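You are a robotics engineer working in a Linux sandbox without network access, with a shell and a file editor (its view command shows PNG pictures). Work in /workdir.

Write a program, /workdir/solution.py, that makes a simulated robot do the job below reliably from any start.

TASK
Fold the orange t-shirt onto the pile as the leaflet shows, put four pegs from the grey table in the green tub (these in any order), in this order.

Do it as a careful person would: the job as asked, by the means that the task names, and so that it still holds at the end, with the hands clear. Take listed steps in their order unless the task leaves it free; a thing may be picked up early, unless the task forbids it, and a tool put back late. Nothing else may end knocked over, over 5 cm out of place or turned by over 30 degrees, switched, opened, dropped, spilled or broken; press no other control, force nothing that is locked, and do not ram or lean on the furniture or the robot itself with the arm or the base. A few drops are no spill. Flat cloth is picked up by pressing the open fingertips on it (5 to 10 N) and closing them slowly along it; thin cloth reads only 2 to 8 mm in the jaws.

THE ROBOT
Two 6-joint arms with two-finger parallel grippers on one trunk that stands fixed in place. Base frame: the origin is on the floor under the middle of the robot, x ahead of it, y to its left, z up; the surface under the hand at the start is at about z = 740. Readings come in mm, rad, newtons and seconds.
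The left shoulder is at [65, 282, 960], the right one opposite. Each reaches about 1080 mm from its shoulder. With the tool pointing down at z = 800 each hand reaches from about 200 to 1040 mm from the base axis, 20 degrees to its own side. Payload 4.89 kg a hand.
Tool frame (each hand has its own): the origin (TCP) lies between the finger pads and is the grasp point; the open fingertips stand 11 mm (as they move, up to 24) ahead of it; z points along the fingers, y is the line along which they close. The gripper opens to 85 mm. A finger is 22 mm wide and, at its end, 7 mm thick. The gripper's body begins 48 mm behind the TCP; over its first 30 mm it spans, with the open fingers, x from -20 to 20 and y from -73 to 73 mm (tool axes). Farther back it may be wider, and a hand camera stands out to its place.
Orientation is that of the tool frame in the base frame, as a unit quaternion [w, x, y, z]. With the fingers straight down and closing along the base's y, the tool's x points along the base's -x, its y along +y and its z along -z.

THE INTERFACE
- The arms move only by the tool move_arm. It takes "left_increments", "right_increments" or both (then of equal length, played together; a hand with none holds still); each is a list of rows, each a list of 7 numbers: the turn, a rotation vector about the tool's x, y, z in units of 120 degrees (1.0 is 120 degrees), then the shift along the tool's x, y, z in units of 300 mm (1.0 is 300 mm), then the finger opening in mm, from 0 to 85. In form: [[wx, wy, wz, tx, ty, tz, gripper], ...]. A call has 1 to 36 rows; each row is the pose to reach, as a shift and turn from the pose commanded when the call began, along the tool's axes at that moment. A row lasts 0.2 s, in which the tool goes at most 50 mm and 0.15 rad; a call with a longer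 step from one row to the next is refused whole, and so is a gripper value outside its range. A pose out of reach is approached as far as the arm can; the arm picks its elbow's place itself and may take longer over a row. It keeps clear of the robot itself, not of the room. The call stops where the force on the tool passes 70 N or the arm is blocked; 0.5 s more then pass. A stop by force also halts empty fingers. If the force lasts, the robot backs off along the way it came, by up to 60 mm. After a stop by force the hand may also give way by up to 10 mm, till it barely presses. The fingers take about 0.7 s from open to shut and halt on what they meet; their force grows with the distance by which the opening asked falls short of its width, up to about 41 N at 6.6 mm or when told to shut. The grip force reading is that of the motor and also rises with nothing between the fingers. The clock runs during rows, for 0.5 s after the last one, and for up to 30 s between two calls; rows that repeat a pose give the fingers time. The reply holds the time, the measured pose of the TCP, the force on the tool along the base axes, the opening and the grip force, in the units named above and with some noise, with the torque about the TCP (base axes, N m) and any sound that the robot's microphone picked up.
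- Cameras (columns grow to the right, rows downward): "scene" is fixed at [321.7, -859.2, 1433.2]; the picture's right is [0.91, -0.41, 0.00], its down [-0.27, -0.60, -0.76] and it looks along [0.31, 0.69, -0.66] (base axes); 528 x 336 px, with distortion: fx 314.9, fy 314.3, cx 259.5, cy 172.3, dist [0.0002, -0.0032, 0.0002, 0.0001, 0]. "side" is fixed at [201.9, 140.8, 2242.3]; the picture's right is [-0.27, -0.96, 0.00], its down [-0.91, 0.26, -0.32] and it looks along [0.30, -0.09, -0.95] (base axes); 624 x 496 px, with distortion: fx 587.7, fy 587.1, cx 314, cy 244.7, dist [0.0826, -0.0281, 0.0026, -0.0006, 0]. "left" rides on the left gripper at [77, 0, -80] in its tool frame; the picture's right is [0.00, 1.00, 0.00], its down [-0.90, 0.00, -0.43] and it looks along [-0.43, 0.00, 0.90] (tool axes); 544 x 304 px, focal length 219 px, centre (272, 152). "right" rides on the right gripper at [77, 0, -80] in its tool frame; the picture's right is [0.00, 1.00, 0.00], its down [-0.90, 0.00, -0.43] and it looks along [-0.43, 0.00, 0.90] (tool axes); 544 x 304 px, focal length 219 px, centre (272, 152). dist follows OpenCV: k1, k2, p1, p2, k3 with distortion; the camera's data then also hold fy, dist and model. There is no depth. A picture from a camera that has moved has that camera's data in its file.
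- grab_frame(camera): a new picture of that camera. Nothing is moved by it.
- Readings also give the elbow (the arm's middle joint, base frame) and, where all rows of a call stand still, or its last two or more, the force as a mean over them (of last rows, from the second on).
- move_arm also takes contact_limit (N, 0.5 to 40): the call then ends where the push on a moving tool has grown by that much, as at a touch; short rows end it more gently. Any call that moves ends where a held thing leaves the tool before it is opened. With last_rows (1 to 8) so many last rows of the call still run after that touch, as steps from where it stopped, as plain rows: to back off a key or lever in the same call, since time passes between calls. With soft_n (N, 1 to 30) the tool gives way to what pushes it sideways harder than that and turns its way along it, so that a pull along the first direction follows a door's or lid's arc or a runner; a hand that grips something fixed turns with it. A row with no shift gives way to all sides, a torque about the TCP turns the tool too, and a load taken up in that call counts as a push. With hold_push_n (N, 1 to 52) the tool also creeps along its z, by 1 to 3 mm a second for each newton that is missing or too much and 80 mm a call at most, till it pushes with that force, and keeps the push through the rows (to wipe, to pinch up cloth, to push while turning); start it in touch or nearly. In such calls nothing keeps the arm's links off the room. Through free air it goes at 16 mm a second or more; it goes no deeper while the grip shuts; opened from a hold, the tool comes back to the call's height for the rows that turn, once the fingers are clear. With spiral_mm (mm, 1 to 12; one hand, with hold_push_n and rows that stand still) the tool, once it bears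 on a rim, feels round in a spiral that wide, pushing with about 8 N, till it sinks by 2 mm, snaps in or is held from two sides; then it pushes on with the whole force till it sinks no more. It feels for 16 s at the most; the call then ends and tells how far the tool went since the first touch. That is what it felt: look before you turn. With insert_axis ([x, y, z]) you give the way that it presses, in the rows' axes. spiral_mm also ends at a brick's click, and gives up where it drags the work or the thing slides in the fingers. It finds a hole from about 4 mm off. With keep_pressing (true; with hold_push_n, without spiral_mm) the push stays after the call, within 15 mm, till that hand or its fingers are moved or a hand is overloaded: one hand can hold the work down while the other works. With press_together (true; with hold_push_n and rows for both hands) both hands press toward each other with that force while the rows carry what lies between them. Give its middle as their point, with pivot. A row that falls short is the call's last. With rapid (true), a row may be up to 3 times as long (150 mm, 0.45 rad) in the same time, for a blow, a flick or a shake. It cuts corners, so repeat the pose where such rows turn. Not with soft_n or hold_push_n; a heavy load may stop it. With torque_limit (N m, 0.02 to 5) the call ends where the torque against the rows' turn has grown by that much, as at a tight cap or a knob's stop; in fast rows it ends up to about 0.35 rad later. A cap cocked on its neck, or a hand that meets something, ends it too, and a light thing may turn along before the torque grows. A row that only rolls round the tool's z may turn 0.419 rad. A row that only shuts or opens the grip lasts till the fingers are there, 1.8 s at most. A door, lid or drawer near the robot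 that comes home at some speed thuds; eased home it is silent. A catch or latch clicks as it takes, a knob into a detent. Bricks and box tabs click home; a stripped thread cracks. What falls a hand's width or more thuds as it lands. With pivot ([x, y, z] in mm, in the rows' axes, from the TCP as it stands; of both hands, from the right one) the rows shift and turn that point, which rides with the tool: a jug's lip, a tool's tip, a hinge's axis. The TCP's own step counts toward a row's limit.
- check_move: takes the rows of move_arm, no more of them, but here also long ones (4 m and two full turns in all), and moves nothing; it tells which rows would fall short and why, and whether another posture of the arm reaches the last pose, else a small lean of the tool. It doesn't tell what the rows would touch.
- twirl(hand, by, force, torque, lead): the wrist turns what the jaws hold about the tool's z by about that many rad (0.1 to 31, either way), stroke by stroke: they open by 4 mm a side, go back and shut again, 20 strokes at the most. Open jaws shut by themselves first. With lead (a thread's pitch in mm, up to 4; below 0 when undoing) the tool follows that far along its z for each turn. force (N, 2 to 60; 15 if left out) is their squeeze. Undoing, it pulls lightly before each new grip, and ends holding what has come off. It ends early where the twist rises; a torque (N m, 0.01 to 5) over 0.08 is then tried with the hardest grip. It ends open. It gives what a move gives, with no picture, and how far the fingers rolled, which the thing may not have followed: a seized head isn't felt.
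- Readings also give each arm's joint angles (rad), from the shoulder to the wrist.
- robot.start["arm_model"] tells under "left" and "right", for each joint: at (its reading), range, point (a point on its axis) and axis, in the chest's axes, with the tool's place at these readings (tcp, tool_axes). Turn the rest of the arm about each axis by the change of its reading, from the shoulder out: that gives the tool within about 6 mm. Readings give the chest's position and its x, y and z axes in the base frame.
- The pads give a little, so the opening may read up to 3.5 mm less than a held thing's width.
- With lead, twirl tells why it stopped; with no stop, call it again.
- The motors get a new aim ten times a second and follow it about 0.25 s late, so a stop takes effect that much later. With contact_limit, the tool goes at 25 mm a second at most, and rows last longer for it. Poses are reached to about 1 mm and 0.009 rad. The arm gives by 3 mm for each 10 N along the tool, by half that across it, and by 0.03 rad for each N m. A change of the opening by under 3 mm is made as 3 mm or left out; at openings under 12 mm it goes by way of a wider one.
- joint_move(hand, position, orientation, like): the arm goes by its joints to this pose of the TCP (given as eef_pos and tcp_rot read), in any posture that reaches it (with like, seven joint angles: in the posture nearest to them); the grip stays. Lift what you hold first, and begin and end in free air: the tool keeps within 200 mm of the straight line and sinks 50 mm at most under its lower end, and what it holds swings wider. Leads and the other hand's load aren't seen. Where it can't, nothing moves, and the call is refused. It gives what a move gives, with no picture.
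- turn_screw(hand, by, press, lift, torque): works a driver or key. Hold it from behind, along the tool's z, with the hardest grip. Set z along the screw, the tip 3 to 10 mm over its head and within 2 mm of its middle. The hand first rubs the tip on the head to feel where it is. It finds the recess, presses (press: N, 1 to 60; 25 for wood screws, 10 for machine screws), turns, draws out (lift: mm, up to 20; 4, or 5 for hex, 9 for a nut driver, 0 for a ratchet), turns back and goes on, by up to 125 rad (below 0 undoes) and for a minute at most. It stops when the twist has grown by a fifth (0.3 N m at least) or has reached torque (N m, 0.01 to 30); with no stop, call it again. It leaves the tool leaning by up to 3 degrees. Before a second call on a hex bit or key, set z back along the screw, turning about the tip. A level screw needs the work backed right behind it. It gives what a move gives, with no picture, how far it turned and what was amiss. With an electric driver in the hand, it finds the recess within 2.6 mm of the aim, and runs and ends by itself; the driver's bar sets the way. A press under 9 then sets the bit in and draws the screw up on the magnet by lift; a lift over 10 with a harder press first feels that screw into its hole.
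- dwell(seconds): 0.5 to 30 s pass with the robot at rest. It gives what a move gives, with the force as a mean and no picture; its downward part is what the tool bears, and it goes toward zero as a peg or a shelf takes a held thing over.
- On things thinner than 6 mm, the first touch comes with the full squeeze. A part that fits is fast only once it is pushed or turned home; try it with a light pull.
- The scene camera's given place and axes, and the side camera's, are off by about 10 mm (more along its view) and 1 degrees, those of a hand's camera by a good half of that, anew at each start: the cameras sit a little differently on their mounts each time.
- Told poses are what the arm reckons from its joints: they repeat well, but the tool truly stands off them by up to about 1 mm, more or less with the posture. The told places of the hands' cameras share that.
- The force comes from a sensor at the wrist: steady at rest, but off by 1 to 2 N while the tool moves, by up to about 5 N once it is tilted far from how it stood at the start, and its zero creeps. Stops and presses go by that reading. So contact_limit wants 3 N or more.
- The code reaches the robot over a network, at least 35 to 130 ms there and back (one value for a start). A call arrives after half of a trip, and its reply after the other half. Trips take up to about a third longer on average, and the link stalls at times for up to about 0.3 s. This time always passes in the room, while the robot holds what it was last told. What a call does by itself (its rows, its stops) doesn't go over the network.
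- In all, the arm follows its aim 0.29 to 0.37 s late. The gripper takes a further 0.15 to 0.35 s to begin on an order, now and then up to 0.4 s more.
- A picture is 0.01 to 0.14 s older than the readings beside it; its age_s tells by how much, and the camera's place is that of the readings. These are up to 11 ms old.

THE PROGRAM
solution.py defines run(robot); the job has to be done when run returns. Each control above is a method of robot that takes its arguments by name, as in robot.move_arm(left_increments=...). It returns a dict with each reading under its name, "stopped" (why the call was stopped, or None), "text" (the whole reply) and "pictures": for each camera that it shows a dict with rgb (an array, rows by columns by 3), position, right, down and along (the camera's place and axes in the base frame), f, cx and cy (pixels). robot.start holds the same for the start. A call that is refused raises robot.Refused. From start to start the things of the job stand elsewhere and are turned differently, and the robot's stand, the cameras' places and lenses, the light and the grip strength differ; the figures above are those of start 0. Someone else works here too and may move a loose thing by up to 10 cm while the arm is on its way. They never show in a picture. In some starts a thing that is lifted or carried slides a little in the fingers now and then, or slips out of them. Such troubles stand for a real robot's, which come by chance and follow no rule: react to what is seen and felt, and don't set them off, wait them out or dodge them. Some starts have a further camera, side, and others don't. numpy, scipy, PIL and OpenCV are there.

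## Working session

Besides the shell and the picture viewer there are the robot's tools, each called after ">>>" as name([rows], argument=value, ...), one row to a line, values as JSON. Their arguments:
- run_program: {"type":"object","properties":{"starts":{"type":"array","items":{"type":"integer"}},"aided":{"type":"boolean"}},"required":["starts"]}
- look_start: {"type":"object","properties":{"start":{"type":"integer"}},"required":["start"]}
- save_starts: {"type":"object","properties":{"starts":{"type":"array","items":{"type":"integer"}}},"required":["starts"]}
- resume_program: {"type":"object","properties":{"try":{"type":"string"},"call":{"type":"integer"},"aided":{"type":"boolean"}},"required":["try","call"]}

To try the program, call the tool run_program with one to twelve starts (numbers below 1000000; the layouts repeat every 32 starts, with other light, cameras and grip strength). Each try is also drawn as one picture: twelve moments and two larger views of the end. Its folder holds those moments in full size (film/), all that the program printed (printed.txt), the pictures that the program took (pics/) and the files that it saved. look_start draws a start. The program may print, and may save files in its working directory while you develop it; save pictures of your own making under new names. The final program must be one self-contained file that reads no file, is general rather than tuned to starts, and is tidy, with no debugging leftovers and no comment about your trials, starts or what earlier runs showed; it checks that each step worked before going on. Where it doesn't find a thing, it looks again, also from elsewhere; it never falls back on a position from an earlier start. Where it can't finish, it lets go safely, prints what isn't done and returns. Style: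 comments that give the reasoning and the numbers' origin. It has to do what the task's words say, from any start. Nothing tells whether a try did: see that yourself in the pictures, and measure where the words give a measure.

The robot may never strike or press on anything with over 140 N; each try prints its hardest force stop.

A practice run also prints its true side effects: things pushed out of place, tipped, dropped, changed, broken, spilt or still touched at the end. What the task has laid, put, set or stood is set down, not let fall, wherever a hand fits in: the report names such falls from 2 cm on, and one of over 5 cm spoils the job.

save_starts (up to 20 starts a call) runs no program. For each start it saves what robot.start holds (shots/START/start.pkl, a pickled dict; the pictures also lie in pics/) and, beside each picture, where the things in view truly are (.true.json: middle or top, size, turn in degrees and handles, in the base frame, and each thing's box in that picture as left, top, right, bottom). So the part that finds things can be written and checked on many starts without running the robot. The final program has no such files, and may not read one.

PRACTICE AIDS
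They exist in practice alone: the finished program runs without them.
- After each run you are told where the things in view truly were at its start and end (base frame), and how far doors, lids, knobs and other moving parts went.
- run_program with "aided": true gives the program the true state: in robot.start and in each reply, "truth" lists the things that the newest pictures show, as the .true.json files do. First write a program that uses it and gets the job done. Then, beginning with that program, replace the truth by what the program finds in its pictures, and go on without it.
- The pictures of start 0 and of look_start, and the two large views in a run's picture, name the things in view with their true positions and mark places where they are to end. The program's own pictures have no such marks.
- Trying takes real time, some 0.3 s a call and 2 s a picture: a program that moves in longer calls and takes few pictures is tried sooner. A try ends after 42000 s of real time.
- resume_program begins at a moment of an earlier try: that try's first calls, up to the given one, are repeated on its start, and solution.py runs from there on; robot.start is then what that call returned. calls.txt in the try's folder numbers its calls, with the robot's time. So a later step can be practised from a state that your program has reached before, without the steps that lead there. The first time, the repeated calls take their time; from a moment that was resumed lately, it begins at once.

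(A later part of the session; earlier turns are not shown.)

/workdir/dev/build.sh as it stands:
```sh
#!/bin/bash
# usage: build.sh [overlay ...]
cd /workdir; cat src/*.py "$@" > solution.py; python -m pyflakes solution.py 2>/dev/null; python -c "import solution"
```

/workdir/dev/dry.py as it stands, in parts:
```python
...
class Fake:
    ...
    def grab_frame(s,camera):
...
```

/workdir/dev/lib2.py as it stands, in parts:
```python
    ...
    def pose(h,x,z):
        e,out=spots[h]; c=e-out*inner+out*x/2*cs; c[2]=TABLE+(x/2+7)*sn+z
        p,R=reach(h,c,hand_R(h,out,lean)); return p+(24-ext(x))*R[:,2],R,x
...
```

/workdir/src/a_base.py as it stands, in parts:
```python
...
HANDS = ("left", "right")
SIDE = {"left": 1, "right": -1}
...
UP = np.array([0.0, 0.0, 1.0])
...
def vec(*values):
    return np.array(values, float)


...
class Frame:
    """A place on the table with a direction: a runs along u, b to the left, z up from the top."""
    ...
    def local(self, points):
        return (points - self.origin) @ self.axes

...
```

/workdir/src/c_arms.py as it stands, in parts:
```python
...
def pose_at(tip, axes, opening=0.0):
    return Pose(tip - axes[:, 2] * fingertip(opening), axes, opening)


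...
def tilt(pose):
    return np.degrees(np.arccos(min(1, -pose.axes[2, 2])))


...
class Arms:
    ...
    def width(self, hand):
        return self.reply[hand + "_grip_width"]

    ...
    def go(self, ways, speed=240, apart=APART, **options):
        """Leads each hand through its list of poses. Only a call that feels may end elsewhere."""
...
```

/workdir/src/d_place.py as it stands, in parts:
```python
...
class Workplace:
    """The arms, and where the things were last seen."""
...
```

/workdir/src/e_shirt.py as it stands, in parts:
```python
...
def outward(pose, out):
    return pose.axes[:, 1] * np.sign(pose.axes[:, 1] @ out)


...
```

>>> run_program(starts=[3,5,7,9,13,14,17,19,20,22,25,27], aided=true)

```text
start 3: the program ran to its end; ended at 319 s after 181 calls; force stops 0; side effects: none; picture: runs/021_start3/film.png
truly, at the start (base frame, mm): orange t-shirt middle [644.0, 5.0, 742.0], its own corners (two of the hem, then the upper outer ends) [[404.0, 159.0, 742.0], [422.0, -173.0, 742.0], [772.0, -241.0, 743.0], [745.0, 263.0, 743.0]], the middle of its top edge [847.0, 16.0, 742.0], 100% lying open; peg middle [852.0, -422.0, 748.0], turned -173.0 degrees; green tub top [529.0, 382.0, 743.0], turned -109.0 degrees; peg middle [719.0, 437.0, 748.0], turned -140.0 degrees; peg middle [856.0, -342.0, 748.0], turned 127.0 degrees; peg middle [954.0, 420.0, 748.0], turned 95.0 degrees; green tub middle [529.0, 382.0, 767.0], turned -109.0 degrees; folded t-shirt middle [578.0, -411.0, 771.0], turned -92.0 degrees; folded t-shirt middle [576.0, -422.0, 750.0], turned -95.0 degrees
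truly, at the end (base frame, mm): orange t-shirt middle [559.0, -412.0, 793.0], its own corners (two of the hem, then the upper outer ends) [[632.0, -366.0, 789.0], [647.0, -476.0, 786.0], [604.0, -371.0, 797.0], [602.0, -466.0, 795.0]], the middle of its top edge [686.0, -411.0, 783.0], 31% lying open; peg middle [546.0, 376.0, 752.0], turned 70.0 degrees; green tub top [529.0, 382.0, 743.0], turned -109.0 degrees; peg middle [513.0, 388.0, 752.0], turned 71.0 degrees; peg middle [519.0, 361.0, 768.0], turned 122.0 degrees; peg middle [535.0, 401.0, 768.0], turned 116.0 degrees; leaflet middle [1074.0, 15.0, 873.0], turned -102.0 degrees
The shirt's edges (near, far, right, left) are off the pile's by [9. 5. 7. 4.] mm.
The shirt is on the pile and the pegs are in the tub.

start 5: the program ran to its end; ended at 321 s after 182 calls; force stops 0; side effects: none; picture: runs/021_start5/film.png
truly, at the start (base frame, mm): orange t-shirt middle [689.0, -31.0, 742.0], its own corners (two of the hem, then the upper outer ends) [[450.0, 124.0, 742.0], [466.0, -208.0, 742.0], [816.0, -277.0, 743.0], [791.0, 227.0, 743.0]], the middle of its top edge [892.0, -21.0, 742.0], 100% lying open; peg middle [888.0, -570.0, 748.0], turned -164.0 degrees; green tub top [635.0, 358.0, 743.0], turned -13.0 degrees; peg middle [905.0, 282.0, 748.0], turned 152.0 degrees; peg middle [867.0, 429.0, 748.0], turned 173.0 degrees; peg middle [951.0, -442.0, 748.0], turned -117.0 degrees; green tub middle [635.0, 358.0, 767.0], turned -13.0 degrees; folded t-shirt middle [613.0, -444.0, 771.0], turned -65.0 degrees; folded t-shirt middle [615.0, -454.0, 750.0], turned -68.0 degrees
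truly, at the end (base frame, mm): orange t-shirt middle [601.0, -450.0, 792.0], its own corners (two of the hem, then the upper outer ends) [[653.0, -361.0, 786.0], [713.0, -478.0, 785.0], [627.0, -393.0, 791.0], [660.0, -479.0, 800.0]], the middle of its top edge [712.0, -392.0, 783.0], 31% lying open; peg middle [631.0, 342.0, 752.0], turned 166.0 degrees; green tub top [636.0, 360.0, 743.0], turned -13.0 degrees; peg middle [640.0, 378.0, 752.0], turned 166.0 degrees; peg middle [617.0, 370.0, 768.0], turned 37.0 degrees; peg middle [655.0, 356.0, 768.0], turned -148.0 degrees; leaflet middle [1074.0, -64.0, 873.0], turned -100.0 degrees
The shirt's edges (near, far, right, left) are off the pile's by [ 4.  5. 12.  5.] mm.
The shirt is on the pile and the pegs are in the tub.

start 7: the program ran to its end; ended at 330 s after 194 calls; force stops 0; side effects: none; picture: runs/021_start7/film.png
truly, at the start (base frame, mm): orange t-shirt middle [671.0, -30.0, 742.0], its own corners (two of the hem, then the upper outer ends) [[431.0, 124.0, 742.0], [449.0, -208.0, 742.0], [799.0, -276.0, 743.0], [773.0, 228.0, 743.0]], the middle of its top edge [874.0, -19.0, 742.0], 100% lying open; peg middle [963.0, -566.0, 748.0], turned 39.0 degrees; green tub top [669.0, 388.0, 743.0], turned -93.0 degrees; peg middle [914.0, -403.0, 748.0], turned -36.0 degrees; peg middle [886.0, 223.0, 748.0], turned -161.0 degrees; peg middle [811.0, 358.0, 748.0], turned -25.0 degrees; green tub middle [669.0, 388.0, 767.0], turned -93.0 degrees; folded t-shirt middle [582.0, -411.0, 771.0], turned -81.0 degrees; folded t-shirt middle [585.0, -413.0, 750.0], turned -83.0 degrees
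truly, at the end (base frame, mm): orange t-shirt middle [566.0, -414.0, 793.0], its own corners (two of the hem, then the upper outer ends) [[628.0, -331.0, 783.0], [660.0, -488.0, 783.0], [615.0, -361.0, 797.0], [617.0, -455.0, 804.0]], the middle of its top edge [687.0, -394.0, 783.0], 31% lying open; peg middle [686.0, 390.0, 752.0], turned -92.0 degrees; green tub top [668.0, 388.0, 743.0], turned -93.0 degrees; peg middle [651.0, 390.0, 752.0], turned -92.0 degrees; peg middle [663.0, 368.0, 768.0], turned -44.0 degrees; peg middle [670.0, 412.0, 768.0], turned 132.0 degrees; leaflet middle [1077.0, -101.0, 873.0], turned -77.0 degrees
The shirt's edges (near, far, right, left) are off the pile's by [ 9. -0.  5.  5.] mm.
The shirt is on the pile and the pegs are in the tub.

start 9: the program ran to its end; ended at 344 s after 182 calls; force stops 0; side effects: none; picture: runs/021_start9/film.png
truly, at the start (base frame, mm): orange t-shirt middle [671.0, 20.0, 742.0], its own corners (two of the hem, then the upper outer ends) [[431.0, 174.0, 742.0], [449.0, -158.0, 742.0], [799.0, -226.0, 743.0], [773.0, 278.0, 743.0]], the middle of its top edge [874.0, 31.0, 742.0], 100% lying open; peg middle [760.0, -322.0, 748.0], turned 89.0 degrees; green tub top [614.0, 533.0, 743.0], turned 46.0 degrees; peg middle [896.0, 476.0, 748.0], turned -119.0 degrees; peg middle [968.0, -340.0, 748.0], turned -40.0 degrees; peg middle [976.0, 320.0, 748.0], turned -118.0 degrees; green tub middle [614.0, 533.0, 767.0], turned 46.0 degrees; folded t-shirt middle [593.0, -340.0, 771.0], turned -87.0 degrees; folded t-shirt middle [594.0, -347.0, 750.0], turned -90.0 degrees
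truly, at the end (base frame, mm): orange t-shirt middle [577.0, -341.0, 792.0], its own corners (two of the hem, then the upper outer ends) [[658.0, -288.0, 787.0], [666.0, -410.0, 789.0], [623.0, -294.0, 795.0], [629.0, -377.0, 799.0]], the middle of its top edge [700.0, -329.0, 783.0], 31% lying open; peg middle [625.0, 521.0, 752.0], turned 44.0 degrees; green tub top [613.0, 534.0, 743.0], turned 46.0 degrees; peg middle [598.0, 546.0, 752.0], turned 47.0 degrees; peg middle [598.0, 518.0, 768.0], turned 94.0 degrees; peg middle [630.0, 549.0, 768.0], turned -89.0 degrees; leaflet middle [1060.0, -57.0, 873.0], turned -86.0 degrees
The shirt's edges (near, far, right, left) are off the pile's by [ 6.  0. 12.  5.] mm.
The shirt is on the pile and the pegs are in the tub.

start 13: the program ran to its end; ended at 319 s after 182 calls; force stops 0; side effects: none; picture: runs/021_start13/film.png
truly, at the start (base frame, mm): orange t-shirt middle [571.0, 20.0, 742.0], its own corners (two of the hem, then the upper outer ends) [[331.0, 174.0, 742.0], [349.0, -158.0, 742.0], [699.0, -226.0, 743.0], [673.0, 278.0, 743.0]], the middle of its top edge [774.0, 31.0, 742.0], 100% lying open; peg middle [981.0, -454.0, 748.0], turned -80.0 degrees; green tub top [436.0, 488.0, 743.0], turned 0.0 degrees; peg middle [735.0, -471.0, 748.0], turned -120.0 degrees; peg middle [920.0, 512.0, 748.0], turned 15.0 degrees; peg middle [659.0, 381.0, 748.0], turned -31.0 degrees; folded t-shirt middle [534.0, -349.0, 771.0], turned -85.0 degrees; folded t-shirt middle [536.0, -355.0, 750.0], turned -88.0 degrees; green tub middle [436.0, 488.0, 767.0], turned 0.0 degrees
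truly, at the end (base frame, mm): orange t-shirt middle [520.0, -351.0, 792.0], its own corners (two of the hem, then the upper outer ends) [[601.0, -284.0, 785.0], [581.0, -426.0, 786.0], [573.0, -297.0, 793.0], [566.0, -401.0, 802.0]], the middle of its top edge [648.0, -334.0, 783.0], 31% lying open; peg middle [436.0, 471.0, 752.0], turned -1.0 degrees; green tub top [436.0, 489.0, 743.0], turned 0.0 degrees; peg middle [437.0, 508.0, 752.0], turned 0.0 degrees; peg middle [411.0, 488.0, 768.0], turned 50.0 degrees; peg middle [455.0, 488.0, 768.0], turned 46.0 degrees; leaflet middle [971.0, 57.0, 873.0], turned -105.0 degrees
The shirt's edges (near, far, right, left) are off the pile's by [ 7.  7. 15.  2.] mm.
The shirt is on the pile and the pegs are in the tub.

start 14: the program ran to its end; ended at 142 s after 85 calls; force stops 0; side effects: none; picture: runs/021_start14/film.png
truly, at the start (base frame, mm): orange t-shirt middle [650.0, 3.0, 742.0], its own corners (two of the hem, then the upper outer ends) [[403.0, 144.0, 742.0], [437.0, -187.0, 742.0], [790.0, -237.0, 743.0], [738.0, 265.0, 743.0]], the middle of its top edge [852.0, 23.0, 742.0], 100% lying open; peg middle [1020.0, 319.0, 748.0], turned -19.0 degrees; green tub top [683.0, 396.0, 743.0], turned -5.0 degrees; peg middle [905.0, -353.0, 748.0], turned 58.0 degrees; peg middle [803.0, -400.0, 748.0], turned 90.0 degrees; peg middle [453.0, 452.0, 748.0], turned 162.0 degrees; green tub middle [683.0, 396.0, 767.0], turned -5.0 degrees; folded t-shirt middle [519.0, -429.0, 771.0], turned -79.0 degrees; folded t-shirt middle [521.0, -431.0, 750.0], turned -81.0 degrees
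truly, at the end (base frame, mm): orange t-shirt middle [500.0, -574.0, 766.0], its own corners (two of the hem, then the upper outer ends) [[451.0, -455.0, 791.0], [594.0, -523.0, 758.0], [481.0, -528.0, 787.0], [559.0, -552.0, 763.0]], the middle of its top edge [575.0, -486.0, 783.0], 29% lying open; peg middle [1020.0, 319.0, 748.0], turned -19.0 degrees; green tub top [683.0, 396.0, 743.0], turned -5.0 degrees; peg middle [905.0, -353.0, 748.0], turned 58.0 degrees; peg middle [803.0, -400.0, 748.0], turned 90.0 degrees; peg middle [453.0, 452.0, 748.0], turned 162.0 degrees; folded t-shirt middle [519.0, -429.0, 771.0], turned -79.0 degrees; folded t-shirt middle [521.0, -431.0, 750.0], turned -81.0 degrees
The shirt is not on the pile and the pegs are not in the tub: a move ended early (stopped in row 18 (left hand): the held thing left the tool; the commanded pose is now the measured one).

start 17: the program ran to its end; ended at 328 s after 181 calls; force stops 0; side effects: none; picture: runs/021_start17/film.png
truly, at the start (base frame, mm): orange t-shirt middle [621.0, -30.0, 742.0], its own corners (two of the hem, then the upper outer ends) [[381.0, 124.0, 742.0], [399.0, -208.0, 742.0], [749.0, -276.0, 743.0], [723.0, 228.0, 743.0]], the middle of its top edge [824.0, -19.0, 742.0], 100% lying open; peg middle [896.0, 503.0, 748.0], turned -82.0 degrees; green tub top [575.0, 357.0, 743.0], turned 171.0 degrees; peg middle [928.0, -461.0, 748.0], turned 31.0 degrees; peg middle [668.0, -590.0, 748.0], turned -43.0 degrees; peg middle [706.0, 455.0, 748.0], turned 101.0 degrees; green tub middle [575.0, 357.0, 767.0], turned 171.0 degrees; folded t-shirt middle [548.0, -411.0, 771.0], turned -86.0 degrees; folded t-shirt middle [549.0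, -418.0, 750.0], turned -89.0 degrees
truly, at the end (base frame, mm): orange t-shirt middle [539.0, -413.0, 792.0], its own corners (two of the hem, then the upper outer ends) [[620.0, -348.0, 787.0], [639.0, -475.0, 785.0], [581.0, -356.0, 791.0], [588.0, -465.0, 794.0]], the middle of its top edge [661.0, -404.0, 783.0], 32% lying open; peg middle [573.0, 340.0, 752.0], turned 172.0 degrees; green tub top [576.0, 358.0, 743.0], turned 171.0 degrees; peg middle [578.0, 375.0, 752.0], turned -8.0 degrees; peg middle [554.0, 364.0, 768.0], turned 41.0 degrees; peg middle [593.0, 353.0, 768.0], turned 37.0 degrees; leaflet middle [988.0, 67.0, 873.0], turned -94.0 degrees
The shirt's edges (near, far, right, left) are off the pile's by [-1.  8. 11.  5.] mm.
The shirt is on the pile and the pegs are in the tub.

start 19: the program ran to its end; ended at 347 s after 192 calls; force stops 0; side effects: none; picture: runs/021_start19/film.png
truly, at the start (base frame, mm): orange t-shirt middle [603.0, 28.0, 742.0], its own corners (two of the hem, then the upper outer ends) [[365.0, 185.0, 742.0], [379.0, -148.0, 742.0], [728.0, -219.0, 743.0], [707.0, 285.0, 743.0]], the middle of its top edge [806.0, 37.0, 742.0], 100% lying open; peg middle [514.0, -556.0, 748.0], turned -49.0 degrees; green tub top [498.0, 394.0, 743.0], turned -125.0 degrees; peg middle [970.0, -511.0, 748.0], turned 8.0 degrees; peg middle [982.0, 395.0, 748.0], turned 135.0 degrees; peg middle [747.0, 420.0, 748.0], turned 161.0 degrees; folded t-shirt middle [568.0, -348.0, 771.0], turned -85.0 degrees; folded t-shirt middle [570.0, -353.0, 750.0], turned -88.0 degrees; green tub middle [498.0, 394.0, 767.0], turned -125.0 degrees
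truly, at the end (base frame, mm): orange t-shirt middle [558.0, -352.0, 792.0], its own corners (two of the hem, then the upper outer ends) [[635.0, -268.0, 785.0], [651.0, -410.0, 785.0], [603.0, -305.0, 791.0], [618.0, -384.0, 793.0]], the middle of its top edge [685.0, -351.0, 783.0], 32% lying open; peg middle [513.0, 381.0, 752.0], turned -126.0 degrees; green tub top [498.0, 394.0, 743.0], turned -125.0 degrees; peg middle [486.0, 402.0, 752.0], turned -125.0 degrees; peg middle [483.0, 378.0, 768.0], turned -73.0 degrees; peg middle [510.0, 413.0, 768.0], turned -80.0 degrees; leaflet middle [988.0, -96.0, 873.0], turned -77.0 degrees
The shirt's edges (near, far, right, left) are off the pile's by [ 2. 10. 14. 11.] mm.
The shirt is on the pile and the pegs are in the tub.

start 20: the program ran to its end; ended at 333 s after 182 calls; force stops 0; side effects: none; picture: runs/021_start20/film.png
truly, at the start (base frame, mm): orange t-shirt middle [604.0, 66.0, 742.0], its own corners (two of the hem, then the upper outer ends) [[363.0, 219.0, 742.0], [383.0, -113.0, 742.0], [733.0, -179.0, 743.0], [704.0, 325.0, 743.0]], the middle of its top edge [807.0, 78.0, 742.0], 100% lying open; peg middle [947.0, 353.0, 748.0], turned -160.0 degrees; green tub top [571.0, 537.0, 743.0], turned 123.0 degrees; peg middle [934.0, -404.0, 748.0], turned -176.0 degrees; peg middle [483.0, -502.0, 748.0], turned -63.0 degrees; peg middle [819.0, 423.0, 748.0], turned 109.0 degrees; folded t-shirt middle [531.0, -287.0, 771.0], turned -80.0 degrees; folded t-shirt middle [533.0, -289.0, 750.0], turned -82.0 degrees; green tub middle [571.0, 537.0, 767.0], turned 123.0 degrees
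truly, at the end (base frame, mm): orange t-shirt middle [517.0, -289.0, 792.0], its own corners (two of the hem, then the upper outer ends) [[588.0, -208.0, 787.0], [613.0, -328.0, 792.0], [551.0, -238.0, 788.0], [571.0, -329.0, 804.0]], the middle of its top edge [639.0, -263.0, 783.0], 31% lying open; peg middle [585.0, 548.0, 752.0], turned 124.0 degrees; green tub top [571.0, 537.0, 743.0], turned 123.0 degrees; peg middle [555.0, 528.0, 752.0], turned 124.0 degrees; peg middle [584.0, 517.0, 768.0], turned 175.0 degrees; peg middle [557.0, 554.0, 768.0], turned -11.0 degrees; leaflet middle [1032.0, -32.0, 873.0], turned -86.0 degrees
The shirt's edges (near, far, right, left) are off the pile's by [ 6.  5.  6. 10.] mm.
The shirt is on the pile and the pegs are in the tub.

start 22: the program ran to its end; ended at 313 s after 182 calls; force stops 0; side effects: none; picture: runs/021_start22/film.png
truly, at the start (base frame, mm): orange t-shirt middle [631.0, -15.0, 742.0], its own corners (two of the hem, then the upper outer ends) [[406.0, 160.0, 742.0], [393.0, -172.0, 742.0], [736.0, -272.0, 743.0], [756.0, 232.0, 743.0]], the middle of its top edge [834.0, -24.0, 742.0], 100% lying open; peg middle [984.0, 402.0, 748.0], turned 64.0 degrees; green tub top [570.0, 336.0, 743.0], turned 173.0 degrees; peg middle [764.0, -449.0, 748.0], turned -151.0 degrees; peg middle [572.0, -621.0, 748.0], turned -163.0 degrees; peg middle [791.0, 468.0, 748.0], turned -40.0 degrees; green tub middle [570.0, 336.0, 767.0], turned 173.0 degrees; folded t-shirt middle [535.0, -427.0, 771.0], turned -74.0 degrees; folded t-shirt middle [537.0, -429.0, 750.0], turned -77.0 degrees
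truly, at the end (base frame, mm): orange t-shirt middle [519.0, -427.0, 792.0], its own corners (two of the hem, then the upper outer ends) [[580.0, -337.0, 785.0], [624.0, -459.0, 786.0], [544.0, -372.0, 791.0], [582.0, -463.0, 797.0]], the middle of its top edge [640.0, -387.0, 783.0], 31% lying open; peg middle [567.0, 318.0, 752.0], turned -8.0 degrees; green tub top [570.0, 336.0, 743.0], turned 173.0 degrees; peg middle [572.0, 352.0, 752.0], turned 172.0 degrees; peg middle [548.0, 340.0, 768.0], turned -136.0 degrees; peg middle [591.0, 333.0, 768.0], turned -142.0 degrees; leaflet middle [1009.0, -60.0, 873.0], turned -81.0 degrees
The shirt's edges (near, far, right, left) are off the pile's by [ 6.  7.  3. 10.] mm.
The shirt is on the pile and the pegs are in the tub.

start 25: the program ran to its end; ended at 331 s after 181 calls; force stops 0; side effects: none; picture: runs/021_start25/film.png
truly, at the start (base frame, mm): orange t-shirt middle [519.0, 101.0, 742.0], its own corners (two of the hem, then the upper outer ends) [[287.0, 267.0, 742.0], [288.0, -66.0, 742.0], [635.0, -151.0, 743.0], [633.0, 354.0, 743.0]], the middle of its top edge [722.0, 102.0, 742.0], 100% lying open; peg middle [780.0, -234.0, 748.0], turned 121.0 degrees; green tub top [413.0, 579.0, 743.0], turned -139.0 degrees; peg middle [631.0, 466.0, 748.0], turned -34.0 degrees; peg middle [888.0, 523.0, 748.0], turned 144.0 degrees; peg middle [565.0, -552.0, 748.0], turned -5.0 degrees; green tub middle [413.0, 579.0, 767.0], turned -139.0 degrees; folded t-shirt middle [479.0, -364.0, 771.0], turned -78.0 degrees; folded t-shirt middle [482.0, -366.0, 750.0], turned -81.0 degrees; leaflet middle [888.0, 109.0, 873.0], turned -77.0 degrees
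truly, at the end (base frame, mm): orange t-shirt middle [465.0, -368.0, 792.0], its own corners (two of the hem, then the upper outer ends) [[538.0, -290.0, 786.0], [563.0, -422.0, 786.0], [507.0, -316.0, 789.0], [508.0, -403.0, 798.0]], the middle of its top edge [587.0, -344.0, 783.0], 32% lying open; peg middle [422.0, 563.0, 752.0], turned 40.0 degrees; green tub top [413.0, 579.0, 743.0], turned -140.0 degrees; peg middle [402.0, 591.0, 752.0], turned -139.0 degrees; peg middle [394.0, 566.0, 768.0], turned 91.0 degrees; peg middle [429.0, 594.0, 768.0], turned -95.0 degrees; leaflet middle [890.0, 109.0, 873.0], turned -78.0 degrees
The shirt's edges (near, far, right, left) are off the pile's by [ 5.  5. 14.  6.] mm.
The shirt is on the pile and the pegs are in the tub.

start 27: the program ran to its end; ended at 322 s after 182 calls; force stops 0; side effects: none; picture: runs/021_start27/film.png
truly, at the start (base frame, mm): orange t-shirt middle [622.0, 47.0, 742.0], its own corners (two of the hem, then the upper outer ends) [[382.0, 201.0, 742.0], [400.0, -132.0, 742.0], [748.0, -197.0, 742.0], [723.0, 305.0, 743.0]], the middle of its top edge [825.0, 58.0, 742.0], 100% lying open; peg middle [808.0, -446.0, 748.0], turned 41.0 degrees; green tub top [548.0, 533.0, 743.0], turned -124.0 degrees; peg middle [570.0, -537.0, 748.0], turned 50.0 degrees; peg middle [889.0, 422.0, 748.0], turned 99.0 degrees; peg middle [919.0, 226.0, 748.0], turned -98.0 degrees; folded t-shirt middle [517.0, -350.0, 771.0], turned -77.0 degrees; folded t-shirt middle [520.0, -352.0, 750.0], turned -80.0 degrees; green tub middle [548.0, 533.0, 767.0], turned -124.0 degrees
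truly, at the end (base frame, mm): orange t-shirt middle [502.0, -354.0, 791.0], its own corners (two of the hem, then the upper outer ends) [[574.0, -271.0, 786.0], [605.0, -410.0, 786.0], [540.0, -303.0, 789.0], [556.0, -388.0, 794.0]], the middle of its top edge [622.0, -324.0, 783.0], 32% lying open; peg middle [562.0, 521.0, 752.0], turned -124.0 degrees; green tub top [548.0, 533.0, 743.0], turned -124.0 degrees; peg middle [533.0, 540.0, 752.0], turned 56.0 degrees; peg middle [532.0, 515.0, 768.0], turned -71.0 degrees; peg middle [558.0, 548.0, 768.0], turned -79.0 degrees; leaflet middle [1020.0, -75.0, 873.0], turned -101.0 degrees
The shirt's edges (near, far, right, left) are off the pile's by [ 9.  2. 16.  9.] mm.
The shirt is on the pile and the pegs are in the tub.
```

```bash
cd /workdir; tail -32 runs/021_start14/log.txt | cut -c1-330; tail -14 runs/021_start14/calls.txt | cut -c1-200
```

```text
79.8 1513s attempt.fold_side.take_hold.travel.travel l tip[ 543 -260   57] err[ 1.3  0.7 -1.1] w32.3 f[0 0 0] r tip[ 817 -145   59] err[-1.7  0.6 -1.7] w31.7 f[0 1 0]  
   pic 29 left attempt.fold_side.take_hold
   pic 30 right attempt.fold_side.take_hold
81.6 1548s attempt.fold_side.take_hold l tip[ 543 -261    1] err[0.1 0.3 0.3] w32.3 f[0 0 1] r tip[ 811 -140    5] err[-0.1  0.7 -0.1] w31.7 f[0 1 0]  
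84.6 1776s attempt.fold_side.take_hold l tip[ 535 -249    2] err[ 1.  -0.9  0.5] w2.6 f[ 2 -1  7] r tip[ 809 -123    3] err[-0.2  1.3 -0.2] w2.9 f[ 0 -1  7]  
88.4 2076s attempt.fold_side l tip[506  10  13] err[-1.   1.1 -2.9] w1.9 f[ 2 -1  1] r tip[803 -59  13] err[-0.9  0.  -2.2] w2.9 f[ 0 -2  0]  
91.3 2227s attempt.fold_side.release l tip[522  45 115] err[-0.3  0.9 -3.7] w35.8 f[ 1 -1 -1] r tip[798 -20 115] err[-0.9  0.1 -3.6] w35.5 f[ 1 -1 -1]  
94.1 2236s attempt.see_shirt.look.travel.travel l tip[588 157 376] err[ 0.6  1.1 -4.4] w85.1 f[1 0 0] r tip[ 621 -182  376] err[-0.2 -1.7 -3.4] w84.8 f[0 1 0]  
   pic 31 left attempt.see_shirt.look
   pic 32 right attempt.see_shirt.look
97.9 2250s attempt.fold_hem.take_hold.travel.travel l tip[839  80  58] err[-0.9  0.1 -0.6] w33.6 f[0 0 0] r tip[858 -55  58] err[-0.7  1.5  0.3] w34.6 f[1 1 1]  
   pic 33 left attempt.fold_hem.take_hold
   pic 34 right attempt.fold_hem.take_hold
100.3 2353s attempt.fold_hem.take_hold l tip[834  79   3] err[-0.5 -0.1  0.1] w33.6 f[0 0 0] r tip[848 -56   3] err[-0.1 -0.1 -0. ] w34.6 f[0 1 2]  
103.3 2608s attempt.fold_hem.take_hold l tip[817  78   3] err[ 0.1 -0.7  1.8] w3.8 f[ 2 -1  6] r tip[832 -57   4] err[ 1.2 -0.   2.3] w3.5 f[2 0 6]  
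107.2 2949s attempt.fold_hem l tip[478  54  16] err[-1.7  0.4 -3.2] w3.8 f[ 1 -1  2] r tip[483 -82  16] err[-1.1  0.  -1.7] w3.5 f[-1  0  1]  
110.1 3110s attempt.fold_hem.release l tip[438  51 116] err[-1.2  0.5 -3.9] w35.8 f[ 1  0 -1] r tip[444 -85 116] err[-0.9  0.4 -1.7] w35.5 f[-1  0 -1]  
113.6 3120s see_pile.look.travel.travel r tip[ 507 -429  235] err[-1.1 -0.3 -3.5] w85.1 f[1 1 0]  
   pic 35 right see_pile.look
117.5 3134s attempt.see_shirt.look.travel.travel l tip[485 156 234] err[-1.   0.6 -4.1] w84.8 f[ 0 -1  0] r tip[ 519 -183  234] err[ 0.7 -0.2  0.6] w85.1 f[1 0 0]  
   pic 36 left attempt.see_shirt.look
   pic 37 right attempt.see_shirt.look
121.3 3147s attempt.lay_on_pile.take_hold.travel.travel l tip[639  61  61] err[-0.2 -0.5  0.2] w42.2 f[0 0 0] r tip[640 -79  61] err[ 0.2  0.5 -0.1] w41.6 f[1 0 1]  
   pic 38 left attempt.lay_on_pile.take_hold
   pic 39 right attempt.lay_on_pile.take_hold
122.7 3199s attempt.lay_on_pile.take_hold l tip[625  61   7] err[ 0.3  0.3 -0.1] w42.2 f[1 0 1] r tip[627 -79   7] err[-0.2  0.4  0.4] w41.6 f[1 1 2]  
125.8 3438s attempt.lay_on_pile.take_hold l tip[607  61   6] err[2.2 0.  3.3] w9.0 f[ 2 -1  6] r tip[608 -79   8] err[1.2 0.4 5.9] w7.7 f[3 1 8]  
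128.9 3639s attempt.lay_on_pile l tip[464  57 280] err[-2.4  0.2 -3.1] w7.7 f[ 0  0 -1] r tip[467 -83 280] err[-1.6  0.1 -3.3] w7.0 f[ 0  1 -1]  
134.3 3913s attempt.lay_on_pile l tip[ 412 -381   54] err[-1.4 -0.  -1.4] w8.0 f[ 3 -1  3] r tip[ 442 -518   54] err[-0.9 -0.2 -0.8] w7.7 f[2 1 5]  
138.6 4235s attempt.lay_on_pile.stroke_off r tip[ 449 -628  143] err[-0.9 -0.  -1.9] w30.4 f[0 1 0] stopped in row 18 (left hand): the held thing left the tool; the commanded pose is now the measured one ['stopped in row 18 (left hand): the held thing left the tool; the commanded pose is now the measured one']
140.8 4260s let_go l tip[ 412 -381  150] err[-1.8 -0.1 -2.4] w30.1 f[0 0 0]  
142.3 4264s let_go r tip[ 449 -628  150] err[-0.4  0.2 -0.1] w30.4 f[0 1 0]  
72 113.7 s grab_frame
73 117.5 s move_arm
74 117.5 s grab_frame
75 117.7 s grab_frame
76 121.3 s move_arm
77 121.3 s grab_frame
78 121.4 s grab_frame
79 122.7 s move_arm
80 125.8 s move_arm
81 128.9 s move_arm
82 134.3 s move_arm
83 138.6 s move_arm
84 140.8 s move_arm
85 142.3 s move_arm
```

View /workdir/runs/021_start14/film.png

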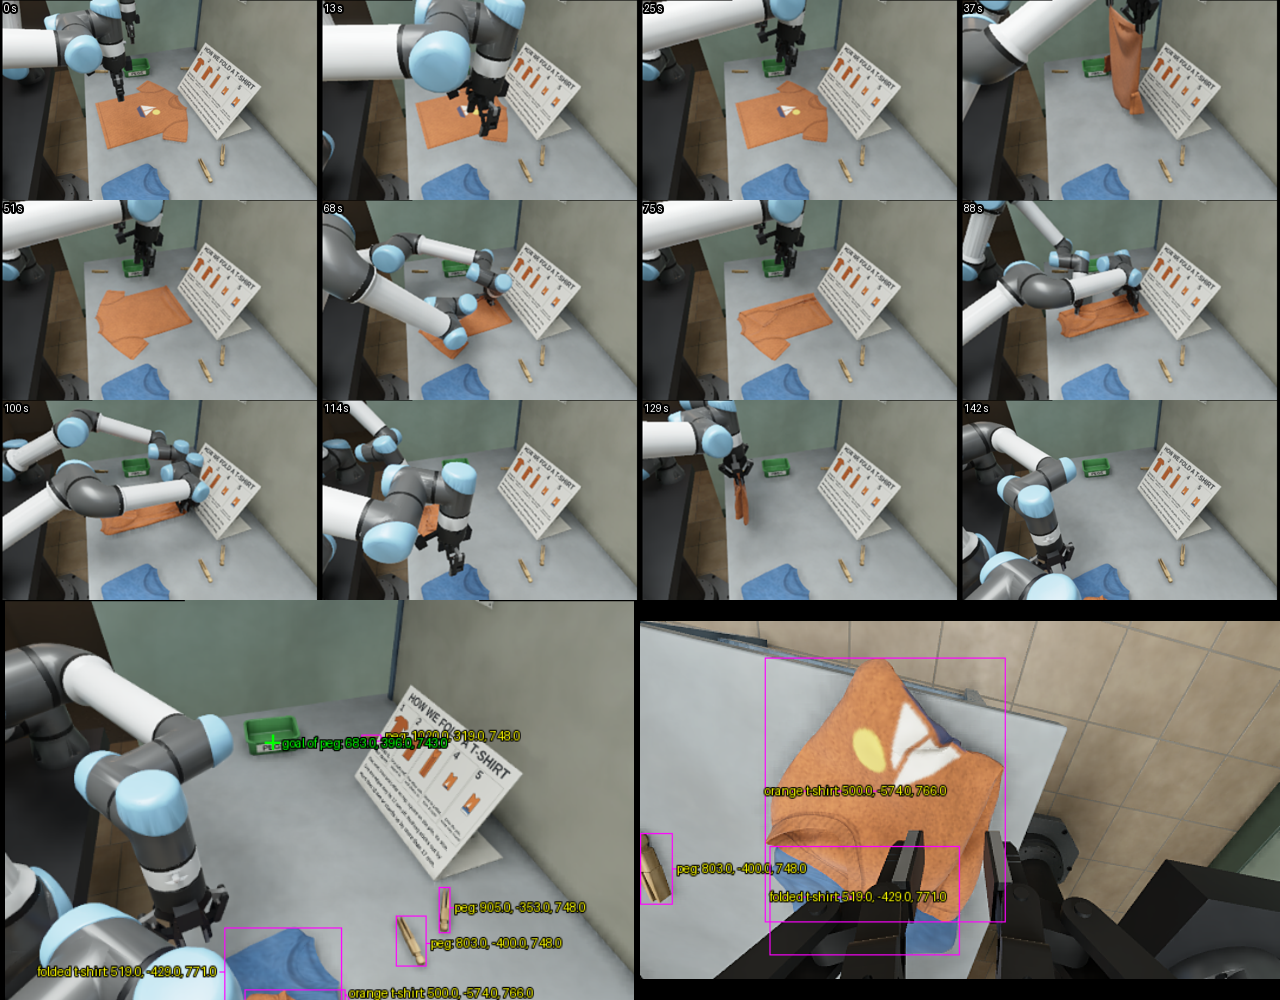

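```bash
cd /workdir; ls runs/021_start14 runs/021_start14/film; ls runs/021_start14/pics | tail -8; cat dev/o_rel.py; cat /tmp/v.py; cat dev/replay.py | head -60
```

```text
runs/021_start14:
calls.txt
film
film.png
log.txt
pics
printed.txt
solution.py

runs/021_start14/film:
00_0s.png
01_13s.png
02_25s.png
03_37s.png
04_51s.png
05_68s.png
06_75s.png
07_88s.png
08_100s.png
09_114s.png
10_129s.png
11_142s.png
091_left.json
091_left.png
092_right.json
092_right.png
095_left.json
095_left.png
096_right.json
096_right.png


def _shape(work, pile, tag):
    r = work.robot.grab_frame(camera="scene"); arms = work.arms
    from PIL import Image
    T = [t for t in r.get("truth", []) if "orange" in t["name"]]
    loc = lambda p: pile.local(vec(*p[:2], p[2] if len(p) > 2 else 740)).round().astype(int).tolist()
    f = {h: np.round(arms.reply[h + "_contact_force"]).astype(int).tolist() for h in HANDS}
    print(tag, {h[0]: (loc(arms.pose[h].tip), arms.width(h), f[h]) for h in HANDS}, T and ([loc(c)[:2] for c in T[0]["corners"]], T[0]["top_z"]))
    for h in HANDS: work.robot.grab_frame(camera=h)

def run(robot):
    work = Workplace(robot); arms = work.arms
    for h in HANDS: arms.pose[h] = arms.pose[h]._replace(opening=0.)
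    pile = Frame((554, -342), 2.3)
    _shape(work, pile, "start")
    home = dict(arms.pose)
    for k, path in enumerate(_PATH):
        ways = {}
        for h in HANDS:
            p = home[h]; y = outward(p, -pile.u)
            ways[h] = [pose_at(p.tip + y * o / 2 - pile.u * run + UP * z, p.axes, o) for run, z, o in path]
        try: arms.go(ways, apart=None)
        except Trouble as t: print(t)
        _shape(work, pile, f"step{k}")
_PATH = [[(0,0,3),(0,0,9),(0,0,18),(0,0,30),(0,8,30),(0,18,30),(0,25,30),(0,12,30),(8,10,30),(16,10,30),(24,10,30),(32,10,30),(40,12,30),(45,25,30)], [(40,60,30),(8,100,30)]]
import sys; sys.path[:0]=['/workdir','/workdir/dev']
import solution as S, vis, numpy as np
from stages import pics
class Run:
    def __init__(s,d):
        s.P=pics(d); f=[(('left' if 'left' in f else 'right'),S.View(vis.load(f),85)) for w,f in s.P if w.startswith('find_shirt')]
        sh,_=S.find_outline([v for _,v in f[-8:-6]],'orange',S.SHIRT,1.5); s.shirt,s.mounts=S.calibrate(f[-6:],sh); s.front=s.shirt.moved(433,0,180)
    def views(s,key,opening=85):
        return [S.View(vis.load(f),opening,s.mounts['left' if 'left' in f else 'right']) for w,f in s.P if key in w]
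```

```bash
cd /workdir; ls runs/021_start14/pics | head -100 | tr '\n' ' '; python - <<'E'
from PIL import Image
import glob
fs=sorted(glob.glob('runs/021_start14/pics/*.png'))[-4:]
ims=[Image.open(f) for f in fs]
W=sum(i.width for i in ims[:2]); out=Image.new('RGB',(W,2*ims[0].height))
for k,i in enumerate(ims): out.paste(i,((k%2)*i.width,(k//2)*i.height))
out.save('/tmp/a.png'); print(fs)
E
```

```text
000_left.json 000_left.png 000_right.json 000_right.png 000_scene.json 000_scene.png 000_side.json 000_side.png 002_left.json 002_left.png 003_right.json 003_right.png 005_left.json 005_left.png 006_right.json 006_right.png 009_left.json 009_left.png 010_right.json 010_right.png 012_left.json 012_left.png 013_right.json 013_right.png 016_left.json 016_left.png 017_right.json 017_right.png 019_left.json 019_left.png 020_right.json 020_right.png 023_left.json 023_left.png 024_right.json 024_right.png 026_left.json 026_left.png 027_right.json 027_right.png 030_left.json 030_left.png 031_right.json 031_right.png 033_left.json 033_left.png 034_right.json 034_right.png 046_left.json 046_left.png 047_right.json 047_right.png 049_left.json 049_left.png 050_right.json 050_right.png 054_right.json 054_right.png 055_left.json 055_left.png 063_left.json 063_left.png 064_right.json 064_right.png 066_left.json 066_left.png 067_right.json 067_right.png 076_left.json 076_left.png 077_right.json 077_right.png 079_left.json 079_left.png 080_right.json 080_right.png 089_right.json 089_right.png 091_left.json 091_left.png 092_right.json 092_right.png 095_left.json 095_left.png 096_right.json 096_right.png ['runs/021_start14/pics/091_left.png', 'runs/021_start14/pics/092_right.png', 'runs/021_start14/pics/095_left.png', 'runs/021_start14/pics/096_right.png']
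```

View /tmp/a.png

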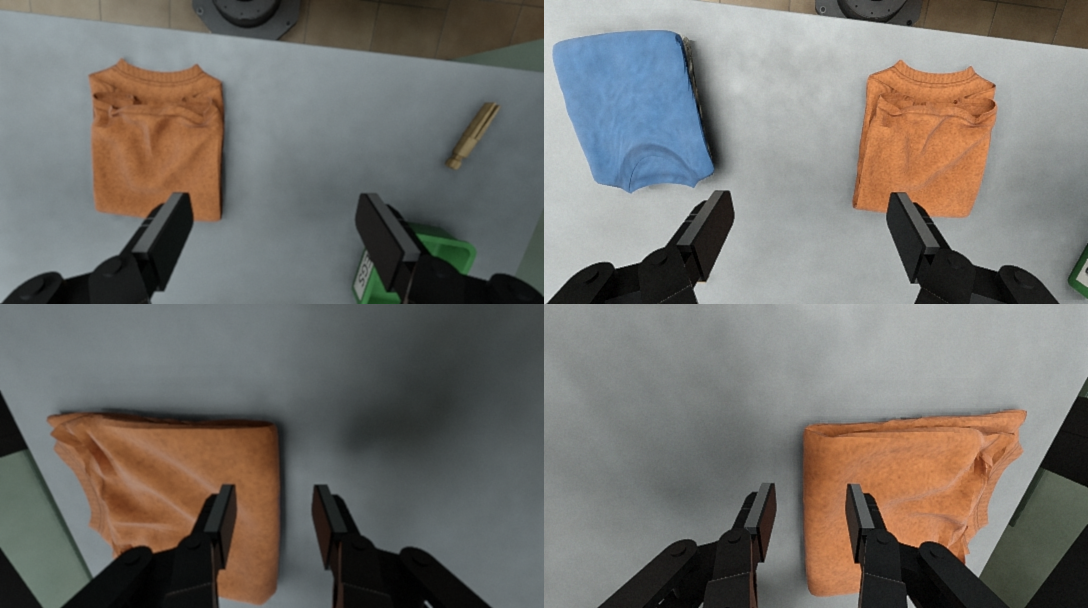

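```bash
cd /workdir; cat > dev/o_rel.py <<'E'


def _shape(work, pile, tag):
    r = work.robot.grab_frame(camera="right"); arms = work.arms
    T = [t for t in r.get("truth", []) if "orange" in t["name"]]
    loc = lambda p: pile.local(vec(*p[:2], p[2] if len(p) > 2 else 740)).round().astype(int).tolist()
    f = {h: np.round(arms.reply[h + "_contact_force"], 1).tolist() for h in HANDS}
    print(tag, {h[0]: (loc(arms.pose[h].tip), arms.width(h), f[h]) for h in HANDS}, T and ([loc(c)[:2] for c in T[0]["corners"]], T[0]["top_z"]))
    work.robot.grab_frame(camera="left")

def run(robot):
    work = Workplace(robot); arms = work.arms
    for h in HANDS: arms.pose[h] = arms.pose[h]._replace(opening=0.)
    pile = Frame((519, -429), 11.5)
    _shape(work, pile, "start")
    home = dict(arms.pose)
    for h in HANDS: print(h, home[h].axes.round(2), tilt(home[h]))
    for k, (hands, path) in enumerate(_PATH):
        ways = {}
        for h in hands:
            p = home[h]; y = outward(p, -pile.u)
            ways[h] = [pose_at(p.tip + y * min(o, 30) / 2 - pile.u * run + UP * z + pile.v * SIDE[h] * aside, p.axes, o) for run, aside, z, o in path]
        try: arms.go(ways, apart=None)
        except Trouble as t: print(t)
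        _shape(work, pile, f"step{k}")
R = ["right"]
_PATH = [(R, [(0,0,0,3),(0,0,0,9),(0,0,0,18),(0,0,0,30)]), (R, [(0,0,8,30),(0,0,18,30),(0,0,25,30)]), (R, [(0,0,12,30),(8,0,10,30),(16,0,10,30)]), (R, [(24,0,10,30),(32,0,10,30),(40,0,12,30)]), (R, [(45,0,25,30),(45,5,50,30)]), (R, [(35,40,80,30)])]
E
dev/build.sh dev/o_rel.py
```

```text
(no output)
```

>>> resume_program(try="021_start14", call=82, aided=true)

```text
start 14: the program ran to its end; ended at 142 s after 20 calls; force stops 0; side effects: line tee is still touched; picture: runs/022_start14/film.png
truly, at the start (base frame, mm): orange t-shirt middle [650.0, 3.0, 742.0], its own corners (two of the hem, then the upper outer ends) [[403.0, 144.0, 742.0], [437.0, -187.0, 742.0], [790.0, -237.0, 743.0], [738.0, 265.0, 743.0]], the middle of its top edge [852.0, 23.0, 742.0], 100% lying open; peg middle [1020.0, 319.0, 748.0], turned -19.0 degrees; green tub top [683.0, 396.0, 743.0], turned -5.0 degrees; peg middle [905.0, -353.0, 748.0], turned 58.0 degrees; peg middle [803.0, -400.0, 748.0], turned 90.0 degrees; peg middle [453.0, 452.0, 748.0], turned 162.0 degrees; green tub middle [683.0, 396.0, 767.0], turned -5.0 degrees; folded t-shirt middle [519.0, -429.0, 771.0], turned -79.0 degrees; folded t-shirt middle [521.0, -431.0, 750.0], turned -81.0 degrees
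truly, at the end (base frame, mm): orange t-shirt middle [486.0, -460.0, 801.0], its own corners (two of the hem, then the upper outer ends) [[571.0, -379.0, 785.0], [580.0, -518.0, 781.0], [524.0, -421.0, 788.0], [532.0, -505.0, 794.0]], the middle of its top edge [601.0, -469.0, 783.0], 28% lying open; peg middle [1020.0, 319.0, 748.0], turned -19.0 degrees; green tub top [683.0, 396.0, 743.0], turned -5.0 degrees; peg middle [905.0, -353.0, 748.0], turned 58.0 degrees; peg middle [803.0, -400.0, 748.0], turned 90.0 degrees; peg middle [453.0, 452.0, 748.0], turned 162.0 degrees; folded t-shirt middle [519.0, -429.0, 771.0], turned -79.0 degrees; folded t-shirt middle [521.0, -431.0, 750.0], turned -81.0 degrees
start {'l': ([-97, 69, 53], 8.0, [2.6, -0.6, 3.2]), 'r': ([-94, -72, 54], 7.7, [2.5, 0.9, 4.8])} ([[101, -99], [101, 100], [-105, 92], [-98, -93]], 813.0)
left [[-0.21  0.98 -0.01]
 [ 0.98  0.21 -0.03]
 [-0.02 -0.02 -1.  ]] 1.5580277445066852
right [[ 0.2  -0.98  0.02]
 [-0.98 -0.2   0.01]
 [-0.01 -0.02 -1.  ]] 1.2809034039013176
step0 {'l': ([-97, 69, 53], 8.0, [2.4, 0.2, 3.4]), 'r': ([-109, -72, 53], 29.4, [0.9, 1.6, 0.9])} ([[100, -100], [101, 100], [-104, 92], [-110, -89]], 812.0)
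step1 {'l': ([-97, 69, 53], 8.0, [2.3, -0.1, 3.0]), 'r': ([-109, -72, 78], 29.4, [0.0, 0.9, 0.0])} ([[101, -99], [101, 101], [-104, 92], [-110, -88]], 818.0)
step2 {'l': ([-97, 69, 53], 8.0, [1.9, -0.2, 3.3]), 'r': ([-125, -72, 63], 29.4, [0.8, 1.0, 0.0])} ([[93, -104], [101, 95], [-104, 92], [-118, -90]], 813.0)
step3 {'l': ([-97, 69, 53], 8.0, [1.8, -0.3, 3.6]), 'r': ([-149, -72, 65], 29.4, [0.8, 1.5, 0.2])} ([[69, -119], [94, 76], [-105, 92], [-135, -85]], 816.0)
step4 {'l': ([-97, 69, 53], 8.0, [0.9, -1.3, 3.3]), 'r': ([-154, -77, 103], 29.4, [1.3, 2.8, -1.0])} ([[53, -129], [91, 63], [-105, 92], [-140, -87]], 844.0)
step5 {'l': ([-97, 69, 53], 7.0, [0.5, -12.2, 5.7]), 'r': ([-144, -112, 133], 30.1, [0.1, 13.4, -5.4])} ([[30, -144], [58, 81], [-107, 88], [-130, -118]], 871.0)
```

```bash
cd /workdir; python - <<'E'
from PIL import Image
import glob
fs=sorted(glob.glob('runs/022_start14/pics/*.png')); print(fs)
R=[f for f in fs if 'right' in f][-7:]; L=[f for f in fs if 'left' in f][-7:]
ims=[Image.open(f).crop((122,60,422,304)).resize((450,366),Image.LANCZOS) for f in R]+[Image.open(L[-1]).resize((450,252))]
out=Image.new('RGB',(4*450,2*366))
for k,i in enumerate(ims): out.paste(i,((k%4)*450,(k//4)*366))
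out.save('/tmp/a.png')
E
```

```text
['runs/022_start14/pics/103_right.png', 'runs/022_start14/pics/104_left.png', 'runs/022_start14/pics/107_right.png', 'runs/022_start14/pics/108_left.png', 'runs/022_start14/pics/110_right.png', 'runs/022_start14/pics/111_left.png', 'runs/022_start14/pics/113_right.png', 'runs/022_start14/pics/114_left.png', 'runs/022_start14/pics/116_right.png', 'runs/022_start14/pics/117_left.png', 'runs/022_start14/pics/119_right.png', 'runs/022_start14/pics/120_left.png', 'runs/022_start14/pics/122_right.png', 'runs/022_start14/pics/123_left.png']
```

View /tmp/a.png

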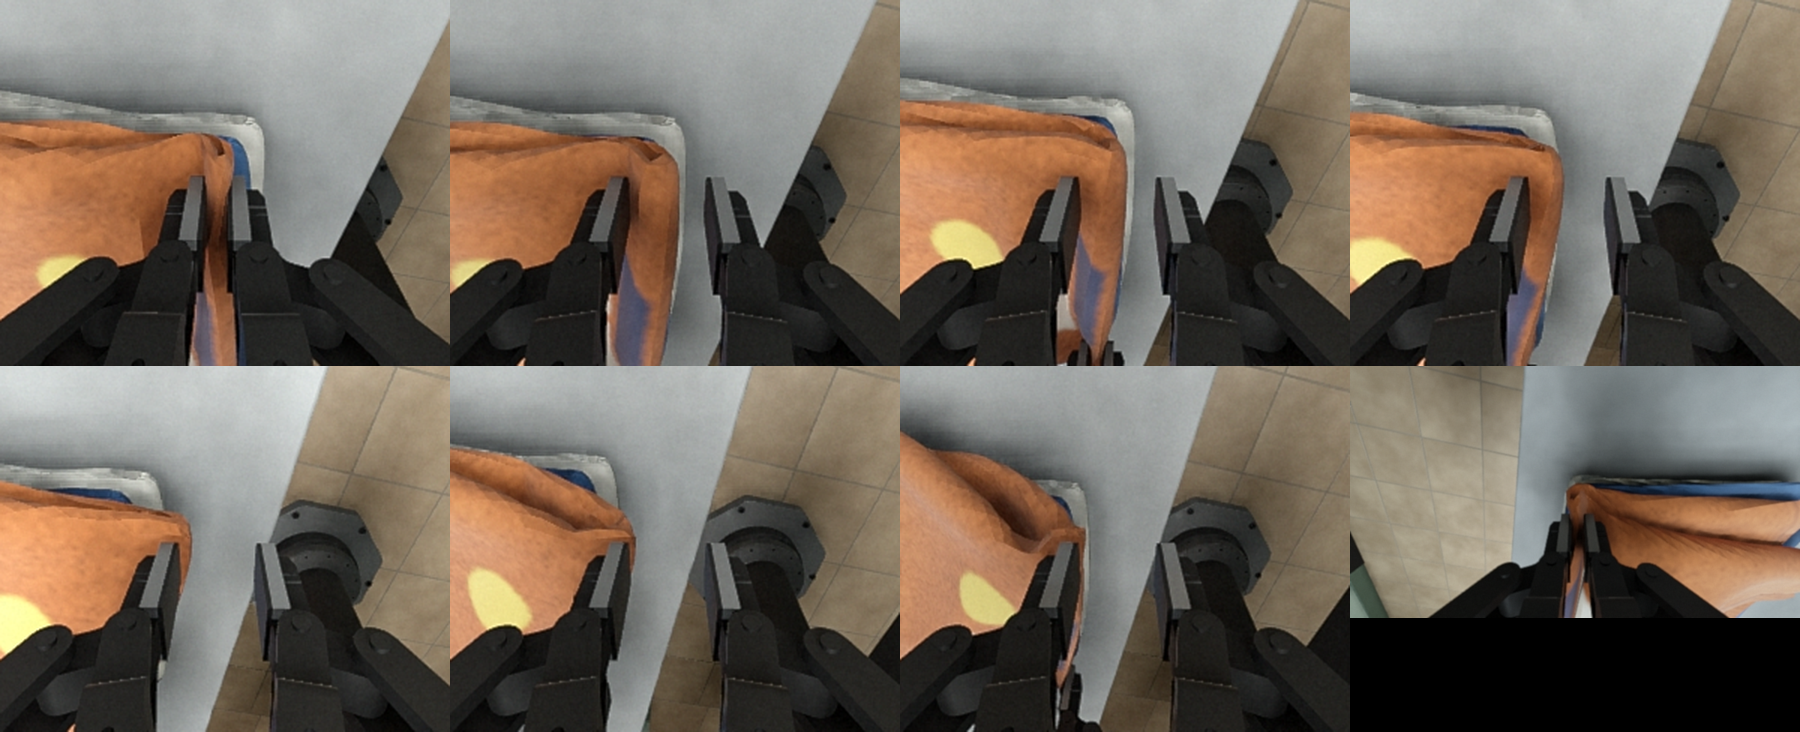

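```bash
cd /workdir; cat > /tmp/v.py <<'E'
import sys,re
s=open('/workdir/dev/o_rel.py').read()
s=s[:s.index('_PATH = ')]+'_PATH = '+sys.argv[1]+'\n'
open('/workdir/dev/o_rel.py','w').write(s)
E
cat > dev/relpics.py <<'E'
from PIL import Image
import glob,sys
d=sorted(glob.glob('/workdir/runs/*'))[-1]
fs=sorted(glob.glob(d+'/pics/*.png')); cam=sys.argv[1] if len(sys.argv)>1 else 'right'
R=[f for f in fs if cam in f][-8:]
ims=[Image.open(f).crop((122,60,422,304)).resize((375,305),Image.LANCZOS) for f in R]
out=Image.new('RGB',(4*375,305*((len(ims)+3)//4)))
for k,i in enumerate(ims): out.paste(i,((k%4)*375,(k//4)*305))
out.save('/tmp/a.png')
E
python /tmp/v.py '[(R, [(0,0,0,3),(0,0,0,9),(0,0,0,18),(0,0,0,30)]), (R, [(-4,0,3,30),(-8,0,6,30),(-12,0,10,30)]), (R, [(-12,0,20,30),(-12,0,35,30)]), (R, [(0,0,35,85)]*4), (R, [(0,0,50,85)]), (R, [(0,0,50,0)]*5), (R, [(0,0,50,85)]*5)]'; dev/build.sh dev/o_rel.py
```

```text
(no output)
```

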